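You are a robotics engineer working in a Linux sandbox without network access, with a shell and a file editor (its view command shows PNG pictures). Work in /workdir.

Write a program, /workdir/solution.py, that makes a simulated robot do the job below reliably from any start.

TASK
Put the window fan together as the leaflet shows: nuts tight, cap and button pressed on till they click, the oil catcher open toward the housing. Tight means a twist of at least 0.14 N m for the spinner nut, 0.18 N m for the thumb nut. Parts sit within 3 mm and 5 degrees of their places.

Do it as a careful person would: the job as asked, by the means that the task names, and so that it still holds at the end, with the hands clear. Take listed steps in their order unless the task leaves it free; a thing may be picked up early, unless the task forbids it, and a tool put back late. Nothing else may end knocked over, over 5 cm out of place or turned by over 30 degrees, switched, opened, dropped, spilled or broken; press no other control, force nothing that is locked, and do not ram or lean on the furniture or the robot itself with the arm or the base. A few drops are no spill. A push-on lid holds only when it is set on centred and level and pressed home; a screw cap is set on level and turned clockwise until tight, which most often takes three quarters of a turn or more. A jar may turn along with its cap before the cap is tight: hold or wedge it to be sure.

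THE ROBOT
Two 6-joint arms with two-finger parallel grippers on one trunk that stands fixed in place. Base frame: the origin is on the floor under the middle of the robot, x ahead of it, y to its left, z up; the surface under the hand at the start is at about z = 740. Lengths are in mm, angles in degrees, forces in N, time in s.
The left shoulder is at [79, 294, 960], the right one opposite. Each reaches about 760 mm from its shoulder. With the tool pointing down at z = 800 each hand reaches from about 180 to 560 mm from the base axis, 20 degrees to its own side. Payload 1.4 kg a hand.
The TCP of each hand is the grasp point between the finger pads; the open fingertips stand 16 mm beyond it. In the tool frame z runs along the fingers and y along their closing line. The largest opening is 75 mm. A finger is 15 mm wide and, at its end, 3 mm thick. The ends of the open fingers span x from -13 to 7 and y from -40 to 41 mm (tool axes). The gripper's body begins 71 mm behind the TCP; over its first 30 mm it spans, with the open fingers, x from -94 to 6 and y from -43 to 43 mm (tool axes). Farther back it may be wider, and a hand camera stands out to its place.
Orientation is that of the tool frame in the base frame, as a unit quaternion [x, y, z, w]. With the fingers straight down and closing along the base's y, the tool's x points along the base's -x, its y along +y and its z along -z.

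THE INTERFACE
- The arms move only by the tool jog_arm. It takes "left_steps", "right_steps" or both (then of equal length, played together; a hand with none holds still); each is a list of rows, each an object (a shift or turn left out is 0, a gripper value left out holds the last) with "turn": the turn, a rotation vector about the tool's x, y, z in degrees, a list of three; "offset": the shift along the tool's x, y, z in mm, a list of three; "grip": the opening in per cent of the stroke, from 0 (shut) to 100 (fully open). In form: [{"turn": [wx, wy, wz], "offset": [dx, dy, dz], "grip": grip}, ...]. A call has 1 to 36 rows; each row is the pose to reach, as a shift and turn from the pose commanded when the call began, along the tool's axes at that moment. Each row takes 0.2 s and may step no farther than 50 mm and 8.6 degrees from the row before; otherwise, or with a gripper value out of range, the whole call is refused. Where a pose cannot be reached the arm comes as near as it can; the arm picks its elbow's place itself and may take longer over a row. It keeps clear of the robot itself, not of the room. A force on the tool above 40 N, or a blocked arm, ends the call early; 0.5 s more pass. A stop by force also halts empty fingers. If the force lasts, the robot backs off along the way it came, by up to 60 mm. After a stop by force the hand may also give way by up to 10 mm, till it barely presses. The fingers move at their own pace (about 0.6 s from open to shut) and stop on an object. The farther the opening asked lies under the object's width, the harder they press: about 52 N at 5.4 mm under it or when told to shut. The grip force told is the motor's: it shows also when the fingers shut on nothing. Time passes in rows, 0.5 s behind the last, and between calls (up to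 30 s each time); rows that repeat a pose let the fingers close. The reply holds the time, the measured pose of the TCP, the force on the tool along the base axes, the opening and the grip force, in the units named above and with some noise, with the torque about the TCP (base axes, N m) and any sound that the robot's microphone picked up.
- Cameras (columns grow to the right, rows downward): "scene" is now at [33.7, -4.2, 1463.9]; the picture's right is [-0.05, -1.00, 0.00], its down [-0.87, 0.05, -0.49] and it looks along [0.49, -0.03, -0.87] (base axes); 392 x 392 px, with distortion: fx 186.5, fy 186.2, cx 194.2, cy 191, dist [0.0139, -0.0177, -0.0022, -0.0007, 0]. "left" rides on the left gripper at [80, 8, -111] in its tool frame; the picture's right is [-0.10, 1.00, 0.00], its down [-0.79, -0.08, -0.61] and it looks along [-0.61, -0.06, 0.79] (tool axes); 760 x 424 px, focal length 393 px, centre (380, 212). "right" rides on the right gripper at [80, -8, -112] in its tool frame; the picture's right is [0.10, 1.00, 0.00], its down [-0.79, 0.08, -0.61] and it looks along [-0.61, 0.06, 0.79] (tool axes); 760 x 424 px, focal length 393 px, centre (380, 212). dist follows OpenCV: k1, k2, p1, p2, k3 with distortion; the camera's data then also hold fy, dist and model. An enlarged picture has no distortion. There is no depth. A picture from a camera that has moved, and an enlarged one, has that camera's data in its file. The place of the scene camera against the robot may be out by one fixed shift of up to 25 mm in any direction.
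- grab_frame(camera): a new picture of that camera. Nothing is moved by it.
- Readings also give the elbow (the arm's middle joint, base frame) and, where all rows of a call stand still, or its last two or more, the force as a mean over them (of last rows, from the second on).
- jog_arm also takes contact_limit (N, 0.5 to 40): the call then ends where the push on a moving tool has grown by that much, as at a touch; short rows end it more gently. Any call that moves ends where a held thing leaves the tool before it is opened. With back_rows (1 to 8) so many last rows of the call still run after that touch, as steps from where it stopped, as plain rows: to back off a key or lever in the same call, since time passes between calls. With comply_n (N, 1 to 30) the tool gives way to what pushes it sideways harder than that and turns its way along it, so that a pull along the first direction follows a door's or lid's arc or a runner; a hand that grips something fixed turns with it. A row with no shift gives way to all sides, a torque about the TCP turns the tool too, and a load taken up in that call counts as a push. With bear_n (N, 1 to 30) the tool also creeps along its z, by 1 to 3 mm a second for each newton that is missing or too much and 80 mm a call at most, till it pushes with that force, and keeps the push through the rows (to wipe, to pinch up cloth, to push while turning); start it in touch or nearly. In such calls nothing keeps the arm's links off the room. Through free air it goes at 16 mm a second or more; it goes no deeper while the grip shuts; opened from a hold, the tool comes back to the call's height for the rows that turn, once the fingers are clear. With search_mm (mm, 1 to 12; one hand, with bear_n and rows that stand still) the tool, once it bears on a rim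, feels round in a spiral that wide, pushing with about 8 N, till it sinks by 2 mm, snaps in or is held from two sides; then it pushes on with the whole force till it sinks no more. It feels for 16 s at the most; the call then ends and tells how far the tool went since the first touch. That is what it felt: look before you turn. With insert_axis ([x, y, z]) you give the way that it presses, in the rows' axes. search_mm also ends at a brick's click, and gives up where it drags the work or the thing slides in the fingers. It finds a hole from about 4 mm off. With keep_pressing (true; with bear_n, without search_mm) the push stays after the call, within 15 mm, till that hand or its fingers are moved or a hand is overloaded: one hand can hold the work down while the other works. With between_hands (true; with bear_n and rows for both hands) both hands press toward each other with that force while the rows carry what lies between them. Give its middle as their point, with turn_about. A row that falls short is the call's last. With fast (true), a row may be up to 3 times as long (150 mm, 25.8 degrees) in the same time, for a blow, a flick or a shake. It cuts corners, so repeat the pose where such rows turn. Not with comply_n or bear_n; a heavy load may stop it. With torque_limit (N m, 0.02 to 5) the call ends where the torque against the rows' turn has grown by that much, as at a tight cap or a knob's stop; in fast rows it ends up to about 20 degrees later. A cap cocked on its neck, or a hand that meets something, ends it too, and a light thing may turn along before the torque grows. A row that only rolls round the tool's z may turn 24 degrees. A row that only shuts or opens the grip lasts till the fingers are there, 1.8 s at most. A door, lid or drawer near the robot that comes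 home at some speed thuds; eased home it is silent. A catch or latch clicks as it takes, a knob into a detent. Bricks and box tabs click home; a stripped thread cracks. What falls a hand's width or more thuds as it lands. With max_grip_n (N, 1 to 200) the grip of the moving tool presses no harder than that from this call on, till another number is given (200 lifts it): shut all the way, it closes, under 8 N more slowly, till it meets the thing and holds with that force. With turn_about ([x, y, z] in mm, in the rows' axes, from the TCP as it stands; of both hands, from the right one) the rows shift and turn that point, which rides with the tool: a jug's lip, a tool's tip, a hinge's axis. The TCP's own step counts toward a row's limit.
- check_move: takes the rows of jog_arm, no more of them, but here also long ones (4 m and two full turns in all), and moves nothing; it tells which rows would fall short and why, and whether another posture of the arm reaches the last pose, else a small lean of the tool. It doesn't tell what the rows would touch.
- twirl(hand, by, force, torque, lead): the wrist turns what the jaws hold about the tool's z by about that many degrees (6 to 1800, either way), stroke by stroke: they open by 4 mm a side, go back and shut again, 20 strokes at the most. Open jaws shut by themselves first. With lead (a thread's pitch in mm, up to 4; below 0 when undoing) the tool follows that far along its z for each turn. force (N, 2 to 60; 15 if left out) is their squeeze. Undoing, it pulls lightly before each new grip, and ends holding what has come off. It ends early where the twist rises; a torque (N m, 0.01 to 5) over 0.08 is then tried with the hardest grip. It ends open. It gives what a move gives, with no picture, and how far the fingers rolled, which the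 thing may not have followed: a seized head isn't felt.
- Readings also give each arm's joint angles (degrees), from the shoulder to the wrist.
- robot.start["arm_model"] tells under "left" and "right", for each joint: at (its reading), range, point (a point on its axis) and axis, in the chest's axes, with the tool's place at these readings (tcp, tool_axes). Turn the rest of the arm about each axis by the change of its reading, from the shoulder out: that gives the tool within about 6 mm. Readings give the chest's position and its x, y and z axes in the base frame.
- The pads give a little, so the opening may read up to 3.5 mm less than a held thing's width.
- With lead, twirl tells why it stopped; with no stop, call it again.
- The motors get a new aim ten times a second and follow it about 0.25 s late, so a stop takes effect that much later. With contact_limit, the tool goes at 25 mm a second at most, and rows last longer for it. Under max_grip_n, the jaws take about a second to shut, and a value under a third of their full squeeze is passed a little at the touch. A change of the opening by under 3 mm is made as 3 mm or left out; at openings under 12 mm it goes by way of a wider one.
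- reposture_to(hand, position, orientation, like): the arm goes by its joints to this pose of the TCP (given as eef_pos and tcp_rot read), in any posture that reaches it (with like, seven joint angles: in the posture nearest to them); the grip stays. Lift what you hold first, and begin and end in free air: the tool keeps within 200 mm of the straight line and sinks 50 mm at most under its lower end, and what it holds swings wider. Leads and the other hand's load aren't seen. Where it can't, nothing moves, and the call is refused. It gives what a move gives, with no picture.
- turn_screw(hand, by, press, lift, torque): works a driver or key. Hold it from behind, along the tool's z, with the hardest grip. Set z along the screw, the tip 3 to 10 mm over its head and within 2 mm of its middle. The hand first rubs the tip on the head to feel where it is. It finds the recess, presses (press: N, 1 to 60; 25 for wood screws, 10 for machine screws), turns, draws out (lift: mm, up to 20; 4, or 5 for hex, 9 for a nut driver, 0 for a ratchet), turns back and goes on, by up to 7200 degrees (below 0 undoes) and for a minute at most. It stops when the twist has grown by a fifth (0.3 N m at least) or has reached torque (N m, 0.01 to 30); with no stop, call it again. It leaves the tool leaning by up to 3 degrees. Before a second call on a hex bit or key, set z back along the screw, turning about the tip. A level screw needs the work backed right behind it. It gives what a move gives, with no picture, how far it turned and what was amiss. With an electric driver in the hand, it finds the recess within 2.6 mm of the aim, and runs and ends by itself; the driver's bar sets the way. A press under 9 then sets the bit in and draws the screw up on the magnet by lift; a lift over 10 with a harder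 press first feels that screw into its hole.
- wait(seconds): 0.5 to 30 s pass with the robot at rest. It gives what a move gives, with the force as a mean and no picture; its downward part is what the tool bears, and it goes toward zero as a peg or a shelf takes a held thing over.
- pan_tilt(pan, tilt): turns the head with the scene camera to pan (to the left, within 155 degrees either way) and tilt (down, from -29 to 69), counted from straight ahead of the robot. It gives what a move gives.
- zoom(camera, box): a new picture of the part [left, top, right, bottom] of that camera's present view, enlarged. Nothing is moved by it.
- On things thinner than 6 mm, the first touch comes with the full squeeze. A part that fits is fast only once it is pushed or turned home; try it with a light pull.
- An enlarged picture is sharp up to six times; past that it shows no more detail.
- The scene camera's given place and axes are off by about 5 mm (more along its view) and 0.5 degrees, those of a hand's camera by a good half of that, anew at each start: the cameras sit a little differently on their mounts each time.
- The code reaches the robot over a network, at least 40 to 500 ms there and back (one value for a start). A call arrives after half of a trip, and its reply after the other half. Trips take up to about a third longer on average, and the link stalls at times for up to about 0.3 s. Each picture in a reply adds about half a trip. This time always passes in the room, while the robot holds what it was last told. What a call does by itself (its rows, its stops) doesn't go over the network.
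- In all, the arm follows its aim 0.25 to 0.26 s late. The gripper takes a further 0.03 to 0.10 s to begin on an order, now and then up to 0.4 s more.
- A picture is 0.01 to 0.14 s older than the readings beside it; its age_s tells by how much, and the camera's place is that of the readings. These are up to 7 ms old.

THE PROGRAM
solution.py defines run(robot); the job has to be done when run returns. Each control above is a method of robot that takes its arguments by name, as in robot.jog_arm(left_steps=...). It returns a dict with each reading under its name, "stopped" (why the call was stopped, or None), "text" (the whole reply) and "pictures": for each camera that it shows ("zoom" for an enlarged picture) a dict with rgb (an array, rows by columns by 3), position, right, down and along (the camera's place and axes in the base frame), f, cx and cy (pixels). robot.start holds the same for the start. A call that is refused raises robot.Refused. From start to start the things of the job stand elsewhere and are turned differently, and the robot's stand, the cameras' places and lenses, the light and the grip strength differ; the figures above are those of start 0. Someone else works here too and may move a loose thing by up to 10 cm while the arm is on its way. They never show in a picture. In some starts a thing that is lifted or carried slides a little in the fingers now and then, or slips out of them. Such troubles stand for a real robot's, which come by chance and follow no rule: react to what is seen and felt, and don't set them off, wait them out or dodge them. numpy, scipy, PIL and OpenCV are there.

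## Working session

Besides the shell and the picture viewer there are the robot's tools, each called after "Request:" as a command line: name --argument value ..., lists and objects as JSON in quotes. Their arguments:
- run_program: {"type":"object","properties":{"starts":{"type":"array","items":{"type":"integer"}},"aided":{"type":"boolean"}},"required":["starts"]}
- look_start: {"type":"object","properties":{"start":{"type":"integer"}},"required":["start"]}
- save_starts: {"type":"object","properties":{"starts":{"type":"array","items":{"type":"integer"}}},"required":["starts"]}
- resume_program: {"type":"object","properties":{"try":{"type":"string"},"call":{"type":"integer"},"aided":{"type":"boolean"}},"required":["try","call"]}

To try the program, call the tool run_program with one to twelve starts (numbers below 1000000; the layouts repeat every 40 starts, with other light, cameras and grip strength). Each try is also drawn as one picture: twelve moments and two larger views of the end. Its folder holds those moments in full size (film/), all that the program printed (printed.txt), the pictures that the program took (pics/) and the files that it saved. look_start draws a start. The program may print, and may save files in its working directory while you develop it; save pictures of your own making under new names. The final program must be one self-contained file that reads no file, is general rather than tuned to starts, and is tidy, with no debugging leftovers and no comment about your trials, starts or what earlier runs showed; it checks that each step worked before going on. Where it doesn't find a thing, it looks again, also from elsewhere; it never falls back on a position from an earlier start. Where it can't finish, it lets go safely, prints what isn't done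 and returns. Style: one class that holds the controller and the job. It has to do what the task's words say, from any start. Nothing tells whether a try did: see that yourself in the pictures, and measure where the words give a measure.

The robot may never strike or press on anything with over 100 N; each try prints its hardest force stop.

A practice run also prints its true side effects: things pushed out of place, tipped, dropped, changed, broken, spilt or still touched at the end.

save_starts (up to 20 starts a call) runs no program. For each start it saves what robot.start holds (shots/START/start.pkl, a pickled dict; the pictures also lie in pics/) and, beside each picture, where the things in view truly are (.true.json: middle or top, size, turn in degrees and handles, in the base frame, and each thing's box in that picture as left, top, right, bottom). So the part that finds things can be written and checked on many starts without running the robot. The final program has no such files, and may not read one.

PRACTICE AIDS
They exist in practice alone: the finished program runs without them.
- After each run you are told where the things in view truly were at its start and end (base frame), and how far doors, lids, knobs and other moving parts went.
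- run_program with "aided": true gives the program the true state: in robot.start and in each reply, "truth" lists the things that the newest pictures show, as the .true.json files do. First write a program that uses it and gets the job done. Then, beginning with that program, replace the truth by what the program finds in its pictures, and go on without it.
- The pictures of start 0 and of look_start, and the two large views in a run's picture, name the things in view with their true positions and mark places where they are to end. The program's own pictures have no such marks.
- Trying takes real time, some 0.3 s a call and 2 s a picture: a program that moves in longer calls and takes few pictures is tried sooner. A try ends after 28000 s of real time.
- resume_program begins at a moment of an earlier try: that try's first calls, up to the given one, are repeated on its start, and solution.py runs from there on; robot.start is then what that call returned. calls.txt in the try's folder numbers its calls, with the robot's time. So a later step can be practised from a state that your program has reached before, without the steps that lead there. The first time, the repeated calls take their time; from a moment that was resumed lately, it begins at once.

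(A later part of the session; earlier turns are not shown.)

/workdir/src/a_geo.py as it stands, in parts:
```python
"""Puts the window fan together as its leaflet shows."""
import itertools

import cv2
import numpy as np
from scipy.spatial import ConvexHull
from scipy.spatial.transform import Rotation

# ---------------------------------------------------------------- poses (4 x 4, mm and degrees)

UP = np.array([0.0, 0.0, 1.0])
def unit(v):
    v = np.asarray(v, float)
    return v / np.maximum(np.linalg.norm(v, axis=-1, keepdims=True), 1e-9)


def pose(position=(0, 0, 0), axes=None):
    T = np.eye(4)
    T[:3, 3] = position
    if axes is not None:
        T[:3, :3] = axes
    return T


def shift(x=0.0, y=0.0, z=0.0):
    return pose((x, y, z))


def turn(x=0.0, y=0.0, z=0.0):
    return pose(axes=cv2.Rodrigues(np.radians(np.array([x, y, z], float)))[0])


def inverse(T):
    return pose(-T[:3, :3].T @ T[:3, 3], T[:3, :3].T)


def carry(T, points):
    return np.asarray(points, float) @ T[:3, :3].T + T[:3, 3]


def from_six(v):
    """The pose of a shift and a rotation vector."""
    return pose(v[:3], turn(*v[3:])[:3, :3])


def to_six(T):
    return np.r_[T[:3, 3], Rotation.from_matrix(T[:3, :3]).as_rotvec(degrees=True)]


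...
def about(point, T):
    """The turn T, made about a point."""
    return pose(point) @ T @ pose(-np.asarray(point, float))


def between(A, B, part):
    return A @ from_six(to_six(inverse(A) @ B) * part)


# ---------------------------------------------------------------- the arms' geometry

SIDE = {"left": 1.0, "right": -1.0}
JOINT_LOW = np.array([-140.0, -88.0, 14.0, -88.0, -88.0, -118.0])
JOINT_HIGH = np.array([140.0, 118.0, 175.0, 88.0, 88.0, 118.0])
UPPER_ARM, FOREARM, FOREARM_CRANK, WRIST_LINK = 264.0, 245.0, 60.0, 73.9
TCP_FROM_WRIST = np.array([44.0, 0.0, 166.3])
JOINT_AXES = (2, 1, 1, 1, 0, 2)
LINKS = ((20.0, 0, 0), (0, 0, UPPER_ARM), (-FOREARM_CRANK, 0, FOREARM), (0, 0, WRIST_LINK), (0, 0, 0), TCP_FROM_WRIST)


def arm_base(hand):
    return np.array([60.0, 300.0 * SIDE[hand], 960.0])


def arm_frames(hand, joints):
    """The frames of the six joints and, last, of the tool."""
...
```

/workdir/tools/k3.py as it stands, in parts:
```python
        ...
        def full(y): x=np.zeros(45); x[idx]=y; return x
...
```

View /workdir/tmp/a.png

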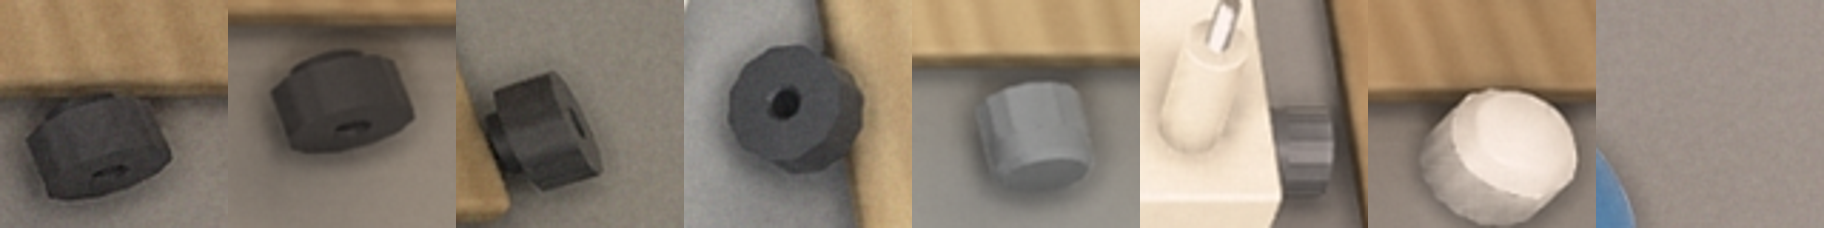

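```bash
cd /workdir; python - <<'E'
s=open('src/a_geo.py').read()
s=s.replace('''import itertools

import cv2
import numpy as np
from scipy.spatial import ConvexHull
''','''import itertools
from types import SimpleNamespace as Record

import cv2
import numpy as np
from scipy.optimize import least_squares
from scipy.spatial import ConvexHull
''')
s=s.replace('''def between(A, B, part):
    return A @ from_six(to_six(inverse(A) @ B) * part)
''','''def between(A, B, part):
    return A @ from_six(to_six(inverse(A) @ B) * part)


def tool_down(yaw=0.0, tilt=0.0):
    """The tool pointing down, the backs of its fingers toward `yaw`, their tips swung that way by `tilt`."""
    return turn(z=yaw) @ turn(y=180 - tilt)


def grid(*axes):
    return np.array(list(itertools.product(*axes)), float)


def shifts(offsets):
    T = np.tile(np.eye(4), (len(offsets), 1, 1))
    T[:, :3, 3] = offsets
    return T
''')
s=s.rstrip()+'''


def jacobian(frames, point):
    """Turns a force (N) at a point and a torque (N m) into the joints' torques."""
    axes = np.array([T[:3, axis] for T, axis in zip(frames, JOINT_AXES)])
    return np.c_[np.cross(axes, point - np.array(frames[:6])[:, :3, 3]) / 1000, axes]


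def sag(hand, joints):
    """How far the arm's weight bends its joints beyond their readings."""
    frames = arm_frames(hand, joints)
    return JOINT_GIVE * sum(-weight * jacobian(frames, carry(frames[link], middle))[:, 2] * (np.arange(6) <= link)
                            for link, weight, middle in LINK_WEIGHTS)


def base_error(hand, errors):
    return about(arm_base(hand), from_six(errors[6:12]))


def true_tool(hand, bent_joints, errors):
    return base_error(hand, errors) @ arm_frames(hand, bent_joints + errors[:6])[-1]


def true_mount(hand, errors):
    return from_six(CAMERA_MOUNT[hand]) @ from_six(errors[12:18])


'''
s=s.replace('''

def arm_base(hand):''','''LINK_WEIGHTS = ((1, 12.2, (0, 0, 130)), (2, 8.3, (-54, 0, 120)), (3, 4.5, (0, 0, 55)), (4, 3.4, (0, 0, 10)),
                (5, 5.9, (0, 0, 75)))
JOINT_GIVE = np.array([0.05, 0.05, 0.04, 0.33, 0.3, 0.3])  # degrees per N m, not seen by the readings
SERVO_GIVE = np.degrees(1 / np.array([80.0, 80.0, 80.0, 10.0, 10.0, 10.0]))  # degrees per N m, reading against command
FRICTION_LAG = np.array([0.2, 0.6, 0.4, 0.45, 0.3, 0.3])
BACKLASH = np.array([0.18, 0.04, 0.0, 0.0, 0.08, 0.06])
CAMERA_MOUNT = {"left": (80.043, 7.837, -111.769, -28.408, -31.356, 91.723),
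                "right": (79.978, -7.769, -111.949, -30.552, -27.691, 81.102)}
# An arm's errors: the zero of each joint, the pose of its base, the pose of its camera.
ERROR_SPREAD = np.array([0.5, 0.6, 0.6, 3.0, 1.5, 3.0, 15, 15, 15, 0.5, 0.5, 0.1, 2.5, 2.5, 2.5, 0.3, 0.3, 0.3])
USUAL_ERRORS = np.r_[np.zeros(10), -1.0, np.zeros(7)]


def arm_base(hand):''')
open('src/a_geo.py','w').write(s)
E
cat > src/b_shape.py <<'E'
# ---------------------------------------------------------------- shapes


def hull(points, grow=0.0):
    """The half-spaces of the convex hull of some points."""
    planes = np.unique(ConvexHull(np.asarray(points, float)).equations.round(4), axis=0)
    planes[:, 3] -= grow
    return planes


def circle(radius, z, count=24):
    a = np.arange(count) * 2 * np.pi / count
    return np.c_[radius * np.cos(a), radius * np.sin(a), np.full(count, float(z))]


def corners(low, high):
    return grid(*zip(low, high))


def samples(a, b, spacing):
    count = max(1, int(np.linalg.norm(np.subtract(b, a)) / spacing + 0.37))
    return np.add(a, np.outer((np.arange(count) + 0.5) / count, np.subtract(b, a)))


def new_shape(spacing=4.0):
    """A rigid thing: samples of its edges, and the convex solids that it is made of.

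    A row of `edges` holds a point, its tangent, the normals of its two faces, its rounding and its weight.
    A row of `limbs` holds a point on an axis along z, and the radius and the normal's slope there.
    """
    return Record(spacing=spacing, edges=np.zeros((0, 14)), limbs=np.zeros((0, 5)), solids=[])


def add_solid(shape, points, hollow=None, shrink=0.4):
    """A convex body, perhaps with a convex hollow. It is kept a little small, not to hide its own edges."""
    points = np.asarray(points, float)
    middle = (points.min(0) + points.max(0)) / 2
    shape.solids.append(Record(points=points, planes=hull(points, -shrink), middle=middle,
                               hollow=None if hollow is None else hull(hollow, shrink),
                               radius=np.linalg.norm(points - middle, axis=1).max()))
    return shape


def add_edge(shape, points, tangent, one, other, rounding, weight):
    tangent, one, other = (np.broadcast_to(v, points.shape) for v in (tangent, one, other))
    core = points - rounding * (one + other) / (1 + (one * other).sum(1, keepdims=True))
    shape.edges = np.r_[shape.edges, np.c_[core, tangent, one, other, np.tile((rounding, weight), (len(points), 1))]]


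def add_line(shape, a, b, one=UP, other=UP, rounding=0.0, weight=1.0):
    add_edge(shape, samples(a, b, shape.spacing), unit(np.subtract(b, a)), one, other, rounding, weight)


def add_box(shape, low, high, rounding=0.0, recess=None, foot=1.0):
    """A box; `recess` is the low and high corner of a hollow in its top, `foot` the weight of its lowest edges."""
    bounds, axes = np.array([low, high], float), np.eye(3)
    for along, i, j in itertools.product(range(3), (0, 1), (0, 1)):
        u, v = (along + 1) % 3, (along + 2) % 3
        ends = bounds + np.outer((rounding, -rounding), axes[along])
        ends[:, u], ends[:, v] = bounds[i, u], bounds[j, v]
        add_line(shape, *ends, axes[u] * (2 * i - 1), axes[v] * (2 * j - 1), rounding, foot if ends[1, 2] == low[2] else 1.0)
    for along, i in itertools.product((0, 1), (0, 1)) if recess else ():
        ends = np.array(recess, float)
        ends[:, 1 - along], ends[:, 2] = ends[i, 1 - along], high[2]
        add_line(shape, *ends, UP, axes[1 - along] * (1 - 2 * i))
    return add_solid(shape, corners(low, high), recess and corners(*recess), 0.3 + 0.3 * rounding)


def add_lathe(shape, profile, at=(0.0, 0.0), bore=None, solid=True):
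    """A round body. The profile runs from its foot outward, up and inward: (radius, z[, rounding[, weight]])."""
    at = np.r_[at, 0.0]
    rows = np.array([tuple(p) + (0.0, 1.0)[len(p) - 2:] for p in profile])
    runs = unit(np.diff(rows[:, :2], axis=0))
    normals = np.c_[runs[:, 1], -runs[:, 0]]
    for (radius, z, rounding, weight), one, other in zip(rows[1:-1], normals, normals[1:]):
        out = circle(1.0, 0.0, max(12, int(2 * np.pi * radius / shape.spacing)))
        add_edge(shape, at + radius * out + z * UP, np.cross(UP, out), one[0] * out + one[1] * UP,
                 other[0] * out + other[1] * UP, rounding, weight)
    for a, b, run, normal in zip(rows, rows[1:], runs, normals):
        if normal[0] > 0.5:
            for radius, z in samples(a[:2] + a[2] * run, b[:2] - b[2] * run, shape.spacing):
                shape.limbs = np.r_[shape.limbs, [[at[0], at[1], z, radius, normal[1] / normal[0]]]]
    if solid:
        body = np.concatenate([at + circle(r - 0.3 * k, z, 32) for r, z, k, _ in rows])
        hollow = bore and at + np.r_[circle(bore * 1.005, -50, 32), circle(bore * 1.005, 200, 32)]
        add_solid(shape, body, hollow, 0.3 + 0.2 * rows[:, 2].max())
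    return shape


def ray_span(planes, eye, rays):
    """From where to where, in parts of their length, rays run inside some half-spaces."""
    slope = rays @ planes[:, :3].T
    t = -(planes[:, :3] @ eye + planes[:, 3]) / np.where(np.abs(slope) < 1e-9, 1e-9, slope)
    return np.where(slope <= -1e-9, t, 0).max(1).clip(0, 1), np.where(slope > -1e-9, t, 1).min(1).clip(0, 1)


def hidden(shape, eye, points):
    """Which points the shape hides from the eye."""
    rays = points - eye
    ways, found = unit(rays), np.zeros(len(points), bool)
    for solid in shape.solids:
        sight = solid.middle - eye
        near = ~found & (sight @ sight - (ways @ sight) ** 2 < solid.radius ** 2)
        if near.any():
            first, last = ray_span(solid.planes, eye, rays[near])
            hit = first < last
            if solid.hollow is not None:
                a, b = ray_span(solid.hollow, eye, rays[near])
                hit &= (a > first) | (b < last)
            found[near] = hit
    return found


def outline(shape, eye):
    """What shows from the eye: points, their tangents and their weights."""
    core, tangent, one, other = (shape.edges[:, k:k + 3] for k in (0, 3, 6, 9))
    rounding, weight = shape.edges[:, 12], shape.edges[:, 13]
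    middle, sight = unit(one + other), eye - core
    facing = ((sight * one).sum(1) > rounding).astype(int) + ((sight * other).sum(1) > rounding)
    out = unit(np.cross(tangent, sight))
    out *= np.sign((out * middle).sum(1, keepdims=True))
    found = [(core + rounding[:, None] * np.where((facing == 1)[:, None], out, middle), tangent,
              weight * (facing > 0) / np.where(facing == 1, 1.0, 1.0 + 2 * rounding ** 2))]
    axis, radius, slope = shape.limbs[:, :3], shape.limbs[:, 3], shape.limbs[:, 4]
    sight = eye - axis
    cosine = (radius - slope * sight[:, 2]) / np.maximum(np.hypot(sight[:, 0], sight[:, 1]), 1e-6)
    for side in (-1, 1):
        a = np.arctan2(sight[:, 1], sight[:, 0]) + side * np.arccos(cosine.clip(-1, 1))
        out = np.c_[np.cos(a), np.sin(a), np.zeros(len(a))]
        found.append((axis + radius[:, None] * out, unit(UP - slope[:, None] * out), np.abs(cosine) < 1))
    points, tangent, weight = (np.concatenate(column) for column in zip(*found))
    weight = weight * np.sqrt(1.0001 - (tangent * unit(points - eye)).sum(1) ** 2)
    keep = weight > 0.02
    keep[keep] = ~hidden(shape, eye, points[keep])
    return points[keep], tangent[keep], weight[keep]


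def clearance(poses, balls, things, enough=15.0):
    """For each pose, about how far some balls (x, y, z, radius) that ride on it keep from the table and the things."""
    points = np.einsum("nij,bj->nbi", poses[:, :3, :3], balls[:, :3]) + poses[:, None, :3, 3]
    gaps = np.minimum(points[..., 2] - TABLE, enough + balls[:, 3])
    span = (np.linalg.norm(balls[:, :3], axis=1) + balls[:, 3]).max() + enough
    for thing in things:
        local = None
        for solid in thing.shape.solids:
            if np.linalg.norm(poses[:, :3, 3] - carry(thing.pose, solid.middle), axis=1).min(initial=1e9) > span + solid.radius:
                continue
            local = carry(inverse(thing.pose), points) if local is None else local
            near = (np.abs(local - solid.middle) - (solid.points.max(0) - solid.middle)).max(-1) < gaps
            gap = (local[near] @ solid.planes[:, :3].T + solid.planes[:, 3]).max(-1)
            if solid.hollow is not None:
                gap = np.maximum(gap, -(local[near] @ solid.hollow[:, :3].T + solid.hollow[:, 3]).max(-1))
            gaps[near] = np.minimum(gaps[near], gap - 0.4)
    return (gaps - balls[:, 3]).min(1)


E
cat > src/c_things.py <<'E'
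# ---------------------------------------------------------------- the gripper and the fan

TABLE, BOARD_TOP = 740.0, 750.0
BOARD_HALF = np.array([165.0, 140.0])
STUDS = ((-83.0, 83.0), (83.0, -83.0))
BUTTON_PIN = (35.0, -129.0)
BORE, HOUSING_TOP = 80.8, 60.0
STROKE = 75.0
PAD_POINT = np.array([0.5, 0.0, 10.0])
# A finger's edge as its camera sees it; y counts from the face of the pad.
FINGER_EDGE = np.array([(7, 21, -45), (7, 7.2, -12.1), (6.3, 2.8, 15.7), (6.3, 0, 15.7), (-4.1, 0, 15.7), (-9.8, -0.4, 8),
                        (-21.3, 0.2, -3), (-33, 0.9, -17), (-45, 1.6, -31)])


def gripper_shape(opening):
    shape, seen_from = new_shape(2.0), unit((0.6, 0, -0.8))
    for side in (1, -1):
        edge, root, back = ((np.array(p) + (0, opening / 2, 0)) * (1, side, 1) for p in (
            FINGER_EDGE, [(7, 0, -63), (7, 27, -63), (-75, 0, -63)], [(-4.1, 2.8, 15.7), (7, 0, -12.1), (-33, 7.2, -17)]))
        for a, b in zip(edge, edge[1:]):
            add_line(shape, a, b, seen_from, seen_from, weight=3.0 if a[2] == b[2] else 1.0)
        add_solid(shape, np.r_[edge[1:8], back], shrink=-0.8)
        add_solid(shape, np.r_[edge[[0, 1, 7, 8]], back[1:], root], shrink=-0.8)
    return add_solid(shape, corners((-94, -62, -240), (8, 62, -60)), shrink=-1.0)


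def gripper_balls(opening):
    """Balls that fill the fingers, the gripper's body, its camera and the wrist."""
    tip, heel = (5.2, 1.4, 14.5, 1.4), (-3.5, 1.4, 14.5, 1.4)
    rods = [(tip, tip), (heel, heel), (tip, heel), (tip, (3.6, 3.6, -12, 3.6)), ((3.6, 3.6, -12, 3.6), (-4, 13, -56, 12)),
            (heel, (-26, 3.6, -13, 3.6)), ((-26, 3.6, -13, 3.6), (-66, 10, -62, 10)), ((0, 1.6, 12, 1.6), (-35, 11, -58, 11))]
    finger = np.concatenate([samples(a, b, 0.8 * (a[3] + b[3])) for a, b in rods]) + (0, opening / 2, 0, 0)
    return np.r_[finger, finger * (1, -1, 1, 1), grid((-82, -57, -31, -5), (-33, -11, 11, 33), (-74,), (14,)),
                 grid((-44,), (0,), (-115, -160, -200, -240), (45,)), grid((20, 45), (0,), (-108,), (15,)), CAMERA_BALLS]


CAMERA_BALLS = grid((80,), (-10, 10), (-112,), (23,))


def housing_shape():
    shape = add_box(new_shape(4.0), (-105, -105, 0), (105, 105, HOUSING_TOP), 1.0, foot=0.3)
    shape.solids[0].hollow = hull(np.r_[circle(BORE + 0.5, 6.3, 48), circle(BORE + 0.5, 200, 48)], 0.5)
    add_lathe(shape, [(100, HOUSING_TOP), (BORE, HOUSING_TOP, 1.0), (BORE, 6.3, 0, 0.2), (0, 6.3)], solid=False)
    add_lathe(shape, [(29.7, 5), (29.7, 19, 2.0), (0, 19)])
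    add_box(shape, (13, -146.7, 0), (56.8, -100, 30), 2.0, foot=0.3)
    add_box(shape, (-70.2, -137.1, 0), (-9.7, -100, 26.8), 0.5, ((-66.9, -133.8, 3), (-13, -90, 60)), foot=0.3)
    for side in (-1, 1):
        for y, half in ((26.1, 70.4), (52.2, 48.3)):
            for end in (-half, half):
                add_line(shape, (end, side * y - 9, 6), (end, side * y + 9, 6), weight=0.3)
    shape.spacing = 1.5
    add_lathe(shape, [(3.9, 19), (3.9, 81.3, 1.0), (0, 81.3)])
    add_lathe(shape, [(3, 30), (3, 40.6, 0.7), (0, 40.6)], BUTTON_PIN)
    for at in STUDS:
        add_lathe(shape, [(8, HOUSING_TOP), (8, 97, 0.5), (0, 97)], at)
        add_lathe(shape, [(2.8, 97), (2.8, 115, 0.7), (0, 115)], at)
    return shape


def guard_shape():
    shape = add_lathe(new_shape(4.0), [(0, 0), (94, 0, 0, 0.5), (89.8, 40), (86.5, 40, 0, 0.3), (86.5, 37)])
    for a, side in itertools.product(range(0, 360, 45), (-2, 2)):
        add_line(shape, *carry(turn(z=a), [(30, side, 40), (86, side, 40)]), weight=0.3)
    shape.spacing = 1.5
    add_lathe(shape, [(20, 40), (20, 52), (18, 54, 0, 0.3), (0, 54)])
    add_lathe(shape, [(3, 54), (3, 60, 0.7), (0, 60)])
    for at in STUDS:
        add_lathe(shape, [(0, 37), (12.8, 37), (12.8, 40), (3.8, 40, 0, 0.3), (3.8, 37)], at, bore=3.8)
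        out = unit(np.r_[at, 0])
        for side in (np.cross(UP, out), np.cross(out, UP)):
            for z, face in ((37, -UP), (40, UP)):
                add_line(shape, 93 * out + 8 * side + z * UP, 106 * out + 8 * side + z * UP, face, side)
    return shape


def round_shape(spacing, *profiles, bore=None):
    shape = new_shape(spacing)
    for profile in profiles:
        add_lathe(shape, profile, bore=bore)
    return shape


def bush(radius, height):
    return [(4.5, 2), (4.5, 1, 0, 0.3), (5.5, 0), (radius, 0), (radius, height), (5.5, height, 0, 0.5), (4.5, height - 1, 0, 0.5), (4.5, 2)]


def wheel_shape():
    shape = round_shape(1.5, bush(19.8, 30), bore=5.5)
    return add_solid(shape, np.r_[circle(70, 2), circle(70, 17)], np.r_[circle(20, -9), circle(20, 40)])


def kind(name, shape, colour, seat, width, grips, turns=36, fastening=None, engage=0.0, large=False):
    """A part of the fan.

    colour: brightness and two hues against the table's, then their spreads. seat: its pose on the housing.
    width, grips: what the fingers close on, and where. turns: in how many ways it looks the same about its axis.
    engage: how far over its seat it first meets the housing.
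    """
    body = np.concatenate([solid.points for solid in shape.solids])
    return Record(name=name, shape=shape, colour=np.reshape(colour, (2, 3)), seat=seat, width=width, grips=np.array(grips, float),
                  turns=turns, fastening=fastening, engage=engage, large=large, body=body, pose=None, placed=False,
                  middle=UP * body[:, 2].max() / 2, radius=np.hypot(*shape.solids[-1].points[:, :2].T).max())


def on_axis(*heights):
    return grid((0,), (0,), heights)


def fan_parts():
    """The parts in the leaflet's order."""
    ring = round_shape(3.0, [(76.4, 30), (76.4, 0), (78, 0), (80, 36)], [(79.8, 40), (79.8, 52), (76.4, 52), (76.4, 40)],
                       [(80, 36), (89, 36), (89, 38), (80, 41)], bore=76.4)
    spinner = round_shape(1.2, [(4, 5), (4, 0), (15.6, 0), (15.6, 18), (12, 26, 0, 0.7), (0, 26)])
    thumb_nut = round_shape(1.0, [(3.2, 2), (3.6, 0), (8, 0), (8, 4)],
                            [(8, 4), (13.1, 4), (13.1, 16), (4.2, 16, 0, 0.5), (3.2, 15), (3.2, 5)], bore=4.2)
    cap = round_shape(1.2, [(3.5, 5), (3.5, 0), (17, 0), (17, 11, 0.5), (8, 12.6, 0, 0), (0, 13)])
    button = round_shape(1.0, [(3.5, 5), (3.5, 0), (12.2, 0), (12.2, 17.9), (10.06, 20), (0, 20)])
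    catcher = add_box(new_shape(2.0), (-25, -25, 0), (25, 25, 26), 2.8, ((-22, -22, 3), (22, 22, 40)))
    return [
        kind("brass spacer", round_shape(1.0, bush(11, 12), bore=5.5), (-0.3, 0.3, 1.0, 0.5, 0.2, 0.3), shift(z=19), 22,
             on_axis(8, 10, 12), engage=62),
        kind("grease ring", ring, (-0.4, 0, -0.05, 0.25, 0.08, 0.08), shift(z=24), 3.5,
             grid((0,), (-78.1, 78.1), (48, 51)), engage=36, large=True),
        kind("fan wheel", wheel_shape(), (-0.1, -0.6, -0.5, 0.5, 0.3, 0.25), shift(z=31), 40, on_axis(24, 27), engage=50, large=True),
        kind("red washer", round_shape(1.0, bush(13, 5), bore=5.5), (-0.5, 1.1, 0.6, 0.5, 0.35, 0.4), shift(z=61), 26,
             on_axis(3, 5, 7, 9), engage=20),
        kind("spinner nut", spinner, (0.45, 0, 0, 0.15, 0.08, 0.1), shift(z=66), 31, on_axis(10, 13), fastening=0.14, engage=15),
        kind("fan guard", guard_shape(), (0.35, 0.02, 0.08, 0.15, 0.08, 0.1), shift(z=HOUSING_TOP), 40, on_axis(48, 51), turns=2,
             engage=18, large=True),
        *(kind("thumb nut", thumb_nut, (-1.0, 0, 0, 0.35, 0.15, 0.15), shift(*at, 100), 26, on_axis(9, 11, 13), fastening=0.18,
               engage=15) for at in STUDS),
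        kind("guard cap", cap, (-0.1, -0.6, -0.5, 0.5, 0.3, 0.25), shift(z=114), 34, on_axis(8, 10), fastening="click", engage=6),
        kind("oil catcher", catcher, (0, 0.45, 1.1, 0.5, 0.2, 0.35), shift(-40, -132.4, 28) @ turn(x=-90), 50,
             [(x, y, z) for x, y in ((12, 0), (-12, 0), (0, 12), (0, -12)) for z in (13, 17)], turns=4, engage=24),
        kind("speed button", button, (-0.15, 0, -0.03, 0.3, 0.07, 0.08), shift(*BUTTON_PIN, 30), 24.5, on_axis(9, 11, 13),
             fastening="click", engage=10),
    ]


E
cat > src/d_vision.py <<'E'
# ---------------------------------------------------------------- pictures

OPPONENT = np.array([[0.33, 0.34, 0.33], [0.6, -0.6, 0], [0.3, 0.3, -0.6]], np.float32)


def given_pose(picture):
    u, _, v = np.linalg.svd(np.array([picture["right"], picture["down"], picture["along"]]).T)
    return pose(picture["position"], u @ v)


def new_view(picture, camera):
    """A picture, and the record that holds its camera's true pose."""
    rgb = np.asarray(picture["rgb"], np.float32)
    return Record(rgb=rgb, image=cv2.GaussianBlur(rgb, (0, 0), 0.9) @ OPPONENT.T, camera=camera, f=picture["f"],
                  centre=np.array([picture["cx"], picture["cy"]]) - 0.5, size=np.array(rgb.shape[1::-1]), fields={})


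def project(view, points):
    local = carry(inverse(view.camera.pose), points)
    return local[..., :2] / np.maximum(local[..., 2:], 1) * view.f + view.centre


def margin(view, pixels):
    return np.minimum(pixels, view.size - 1 - pixels).min(-1)


def pixels_per_mm(view, point):
    return view.f / max(carry(inverse(view.camera.pose), point)[2], 50)


def sample(image, pixels):
    return cv2.remap(image, pixels.astype(np.float32), None, cv2.INTER_LINEAR, borderMode=cv2.BORDER_REPLICATE)


def guess(shape, T, spread, frame=None):
    """A pose to be fitted: it may shift and turn by about `spread` along and about the axes of `frame`."""
    return Record(shape=shape, pose=T, spread=np.array(spread, float), frame=pose(T[:3, 3]) if frame is None else frame,
                  first=T, step=np.zeros(6), match=0.0, support=0.0, seen=0.0)


def traced(view, thing, screens=()):
    """The outline of a thing in a view, as far as the screens leave it free: points, pixels, directions, weights."""
    eye = view.camera.pose[:3, 3]
    points, tangent, weight = outline(thing.shape, carry(inverse(thing.pose), eye))
    points, tangent = carry(thing.pose, points), tangent @ thing.pose[:3, :3].T
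    pixels = project(view, points)
    keep = margin(view, pixels) > 3
    for screen in screens:
        local = inverse(screen.pose)
        keep[keep] = ~hidden(screen.shape, carry(local, eye), carry(local, points[keep]))
    return points[keep], pixels[keep], unit(project(view, points + 0.1 * tangent) - pixels)[keep], weight[keep]


def edge_field(image, blur):
    """The strength and doubled direction of the edges at each pixel, spread by `blur`."""
    gx, gy = (cv2.Sobel(image, cv2.CV_32F, *order, scale=1 / 8) for order in ((1, 0), (0, 1)))
    xx, yy, xy = (gx * gx).sum(2), (gy * gy).sum(2), (gx * gy).sum(2)
    strength = np.sqrt(xx + yy) + 1e-6
    return cv2.GaussianBlur(np.dstack([xx - yy, 2 * xy]) / (strength * (strength + 5))[..., None], (0, 0), blur)


def best_move(view, thing, moves, slack, screens=()):
    """Which of some small moves lays a thing's outline best on the edges, give or take `slack` mm; and how well."""
    points, _, along, weight = (column[::1 + len(column) // 250] for column in traced(view, thing, screens))
    if len(points) < 10:
        return np.eye(4), 0.0
    blur = max(1, round(slack * pixels_per_mm(view, points.mean(0))))
    if blur not in view.fields:
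        view.fields[blur] = edge_field(view.image, blur)
    pixels = project(view, points @ moves[:, :3, :3].transpose(0, 2, 1) + moves[:, None, :3, 3])
    wanted = np.c_[along[:, 1] ** 2 - along[:, 0] ** 2, -2 * along[:, 0] * along[:, 1]] * weight[:, None]
    score = ((sample(view.fields[blur], pixels) * wanted).sum(2) * (margin(view, pixels) > 0)).sum(1) / weight.sum()
    return moves[score.argmax()], score.max()


def flat_moves(reach, step):
    steps = np.arange(-reach, reach + 1e-6, step)
    return shifts(grid(steps, steps, (0,)))


def edges_near(view, thing, screens, reach):
    """Across each sample of a thing's outline, the strongest edges within `reach` mm."""
    points, pixels, along, weight = traced(view, thing, screens)
    if len(points) < 8:
        return None
    scale = pixels_per_mm(view, points.mean(0))
    across = np.c_[-along[:, 1], along[:, 0]]
    local = carry(inverse(view.camera.pose), points)
    slope = np.c_[across, -(across * local[:, :2]).sum(1) / local[:, 2]] * (view.f / local[:, 2:]) @ view.camera.pose[:3, :3].T
    reach = int(np.clip(reach * scale, 3, 60))
    steps = np.arange(-reach - 2, reach + 3)
    line = pixels[:, None] + steps[:, None] * across[:, None]
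    profile = sum(sample(view.image, line + side * along[:, None]) for side in (-1.5, 0, 1.5)) / 3
    change = np.linalg.norm(profile[:, 2:] - profile[:, :-2], axis=2) / 2
    a, b, c = change[:, :-2], change[:, 1:-1], change[:, 2:]
    peaks = np.where((b >= a) & (b > c) & (b > 1.0), b, 0)
    offsets = steps[2:-2] + 0.5 * (a - c) / np.minimum(a - 2 * b + c, -1e-6)
    best = np.argsort(-peaks, 1)[:, :4]
    peaks = np.take_along_axis(peaks, best, 1)
    return Record(view=view, thing=thing, points=points, slope=slope, weight=weight, reach=reach, scale=scale,
                  offsets=np.where(peaks > 0, np.take_along_axis(offsets, best, 1), 0), strengths=peaks / (peaks + 4))


def fit(views, things, reaches, screens=(), cameras=()):
    """Moves the guesses of things and cameras till the outlines lie on the edges, seeking them ever nearer.

    Each thing is left with `match` (the share of its outline on an edge), `support` (a score to compare guesses by)
    and `seen` (how much of it shows); each guess with `information`, the inverse of its covariance.
    """
    unknowns = [*things, *cameras]
    columns = {id(u): slice(6 * k, 6 * k + 6) for k, u in enumerate(unknowns)}
    prior = np.diag(np.concatenate([u.spread for u in unknowns]) ** -2)
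    x = np.concatenate([u.step for u in unknowns])
    for reach in reaches:
        terms = [edges_near(view, thing, [*screens, *(t for t in things if t is not thing)], reach)
                 for view in views for thing in things]
        terms, start = [term for term in terms if term], x
        for term in terms:
            term.J = np.zeros((len(term.points), len(x)))
            for u, sign in ((term.thing, 1), (term.view.camera, -1)):
                if id(u) in columns:
                    lever = np.radians(np.cross(term.points - carry(u.frame, u.step[:3]), term.slope))
                    term.J[:, columns[id(u)]] = sign * np.c_[term.slope @ u.frame[:3, :3], lever @ u.frame[:3, :3]]
        for narrowing in (2.0, 2.6, 3.3, 4.0):
            H, pull = prior.copy(), -prior @ start
            for term in terms:
                sigma = max(term.reach / narrowing, 0.9)
                misses = term.offsets - (term.J @ (x - start))[:, None]
                scores = term.strengths * np.exp(-0.5 * (misses / sigma) ** 2)
                term.scores = scores.max(1)
                weight = term.scores * term.weight * min(1.0, 80 / term.weight.sum()) / sigma ** 2
                H += term.J.T * weight @ term.J
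                pull += term.J.T @ (weight * term.offsets[np.arange(len(weight)), scores.argmax(1)])
            x = start + np.linalg.solve(H, pull)
        for u in unknowns:
            u.step, u.information = x[columns[id(u)]], H[columns[id(u)], columns[id(u)]]
            u.pose = u.frame @ from_six(u.step) @ inverse(u.frame) @ u.first
    for thing in things:
        own = [term for term in terms if term.thing is thing]
        thing.seen = sum(term.weight.sum() for term in own)
        thing.match = sum(term.weight @ (term.scores > 0.2) for term in own) / max(thing.seen, 10)
        thing.support = sum(term.weight @ (term.scores - 0.2) for term in own)


def likeness(rgb, table, colour):
    """How well each pixel has a colour, which is told against that of the table."""
    r, g, b = np.moveaxis(np.log((rgb + 4) / (table + 4)), -1, 0)
    hues = np.stack([np.log((rgb.mean(-1) + 4) / (table.mean() + 4)), r - g, (r + g) / 2 - b], -1)
    return np.exp(-0.5 * (((hues - colour[0]) / colour[1]) ** 2).sum(-1)).astype(np.float32)


E
cat > dev/lib.py <<'E'
import sys,json,glob,pickle,os,time
for _f in sorted(glob.glob('/workdir/src/*.py')):
    if os.path.basename(_f)[0] in 'abcd': exec(compile(open(_f).read(),_f,'exec'))
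from PIL import Image
np.set_printoptions(precision=2,suppress=True,linewidth=200)
def loadpic(f):
    j=json.load(open(f[:-4]+'.json')); j['rgb']=np.array(Image.open(f).convert('RGB')); return j
def truepose(t):
    T=pose(t['centre'])@turn(z=t['yaw'])
    if 'housing' in t['name']: T[2,3]=740; return T@shift(y=21)
    return T@shift(z=-t['size'][2]/2)
E
cat > tools/c1.py <<'E'
exec(open('/workdir/dev/lib.py').read())
HS=housing_shape(); st_={}
for st in (0,1,2,5,7,8,9,10,13,15,17,19):
    L=pickle.load(open(f'runs/008_start{st}/log.pkl','rb')); tr=[l for l in L if l[0]=='grab_frame'][0][2]['truth']
    ps=[loadpic(f) for f in sorted(glob.glob(f'runs/008_start{st}/pics/*zoom.png'))[:8]]; w=loadpic(f'runs/008_start{st}/pics/005_scene.png')
    cam=guess(None,given_pose(w),(15,15,15,.6,.6,.6)); vs=[new_view(p,cam) for p in ps]; W=new_view(w,cam)
    H=guess(HS,truepose(tr[0]),[.01]*6); t0=time.time()
    m,s=best_move(vs[7],H,flat_moves(48,3),2.5); cam.first=cam.pose=inverse(m)@cam.pose; cam.spread=np.array([30,30,30,1,1,1.])
    fit([vs[7]],[H],(10,6,4,2,2),cameras=[cam]); print(st,round(s,2),round(H.match,2),to_six(inverse(given_pose(w))@cam.pose),round(time.time()-t0,2))
    table=np.median(sample(W.rgb,project(W,grid(range(220,330,10),range(-350,350,10),(740,)))[None])[0],0)
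    for v in vs[:7]:
        px=grid(range(5,390,6),range(5,390,6))[None]; a=sample(cv2.blur(v.rgb,(5,5)),px)[0]; b=sample(W.rgb,(px-v.centre)/v.f*W.f+W.centre)[0]; v.table=table*np.median((a+1)/(b+1),0)
    for t in tr:
        nm=t['name']; c=np.array(t['centre'])
        r={'window fan housing':(88,100),'grease ring':(78,86),'fan guard':(0,85),'fan wheel':(6,18),'oil catcher':(0,18),'red washer':(6.5,11),'brass spacer':(5,9),'fan guard board':(60,120)}.get(nm,(0,10))
        if 'housing' in nm: c=carry(truepose(t),(0,0,60))
        if 'ring' in nm: c=c+[0,0,15]
        P=np.concatenate([c+circle(k,0,30) for k in np.linspace(*r,6)[1:]]); v=max(vs[:7],key=lambda v:margin(v,project(v,c)))
        rgb=sample(v.rgb,project(v,P)[None])[0]; r,g,b=np.log((rgb+4)/(v.table+4)).T
        st_.setdefault(nm,[]).append(np.c_[np.log((rgb.mean(1)+4)/(v.table.mean()+4)),r-g,(r+g)/2-b])
for k,v in st_.items():
    v=np.array(v); print(f'{k:20s}',np.median(v.reshape(-1,3),0),'pix',np.percentile(v.reshape(-1,3),[10,90],axis=0).T.ravel(),'med range',np.median(v,1).min(0),np.median(v,1).max(0))
E
export OMP_NUM_THREADS=1; python tools/c1.py
```

```text
0 0.25 0.89 [ -4.14 -10.34 -11.41   0.11   0.42  -1.08] 0.06
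1 0.3 0.92 [-0.57 -8.7  -0.33 -0.44  0.13 -0.26] 0.05
2 0.29 0.92 [ -6.21 -11.33  -9.23  -0.09   0.37  -0.16] 0.05
5 0.31 0.87 [  9.55 -12.78   1.02  -0.77   0.04  -0.41] 0.05
7 0.29 0.9 [-11.7    5.24 -13.9   -0.     0.13   0.05] 0.05
8 0.26 0.87 [  1.76  -3.53 -12.89   0.22   0.49   0.05] 0.06
9 0.3 0.87 [  1.82 -10.41  -4.95  -0.25  -0.02   0.52] 0.05
10 0.25 0.91 [  9.62 -13.93  -4.84   0.23   0.71  -0.19] 0.05
13 0.3 0.91 [-0.81  4.01 -7.24  0.17 -0.14  0.46] 0.05
15 0.29 0.87 [-8.68 -9.29 -4.59 -0.12 -0.09  0.02] 0.05
17 0.24 0.9 [ -8.31  -5.6  -19.14  -0.08  -0.17  -0.41] 0.05
19 0.26 0.88 [ 4.77 -8.47  0.11 -0.11  0.59  0.73] 0.05
window fan housing   [0.4  0.02 0.07] pix [0.36 0.44 0.01 0.02 0.06 0.08] med range [0.39 0.01 0.06] [0.43 0.02 0.08]
brass spacer         [-0.32  0.24  1.01] pix [-0.42 -0.19  0.21  0.26  0.81  1.12] med range [-0.39  0.23  0.96] [-0.19  0.25  1.06]
grease ring          [-0.34 -0.01 -0.02] pix [-0.55  0.   -0.02  0.01 -0.05  0.  ] med range [-0.42 -0.01 -0.03] [-0.27  0.   -0.01]
fan wheel            [-0.14 -0.47 -0.53] pix [-0.47 -0.08 -0.54 -0.44 -0.6  -0.5 ] med range [-0.19 -0.51 -0.56] [-0.08 -0.46 -0.51]
red washer           [-0.42  0.86  0.59] pix [-0.48 -0.34  0.57  0.92  0.52  0.64] med range [-0.45  0.82  0.57] [-0.38  0.89  0.62]
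fan guard            [0.17 0.02 0.07] pix [-0.4   0.38 -0.01  0.05  0.02  0.13] med range [ 0.02 -0.    0.04] [0.22 0.03 0.09]
oil catcher          [-0.13  0.33  1.01] pix [-0.54 -0.02  0.26  0.39  0.77  1.22] med range [-0.64  0.27  0.96] [-0.04  0.39  1.2 ]
spinner nut          [ 0.36 -0.01 -0.01] pix [ 0.29  0.48 -0.05  0.02 -0.06  0.03] med range [ 0.23 -0.06 -0.07] [0.49 0.06 0.04]
thumb nut            [-0.87 -0.   -0.03] pix [-1.56 -0.77 -0.02  0.02 -0.05 -0.  ] med range [-0.97 -0.02 -0.05] [-0.77  0.01  0.  ]
guard cap            [-0.17 -0.49 -0.54] pix [-0.29 -0.1  -0.51 -0.42 -0.56 -0.48] med range [-0.36 -0.51 -0.56] [-0.09 -0.41 -0.48]
speed button         [-0.22 -0.02 -0.04] pix [-0.4  -0.11 -0.03 -0.   -0.05 -0.02] med range [-0.41 -0.02 -0.05] [-0.11 -0.   -0.02]
red lacquer tray     [-0.6   0.71  0.44] pix [-0.61 -0.59  0.68  0.72  0.42  0.45] med range [-0.6   0.71  0.44] [-0.6   0.71  0.44]
```

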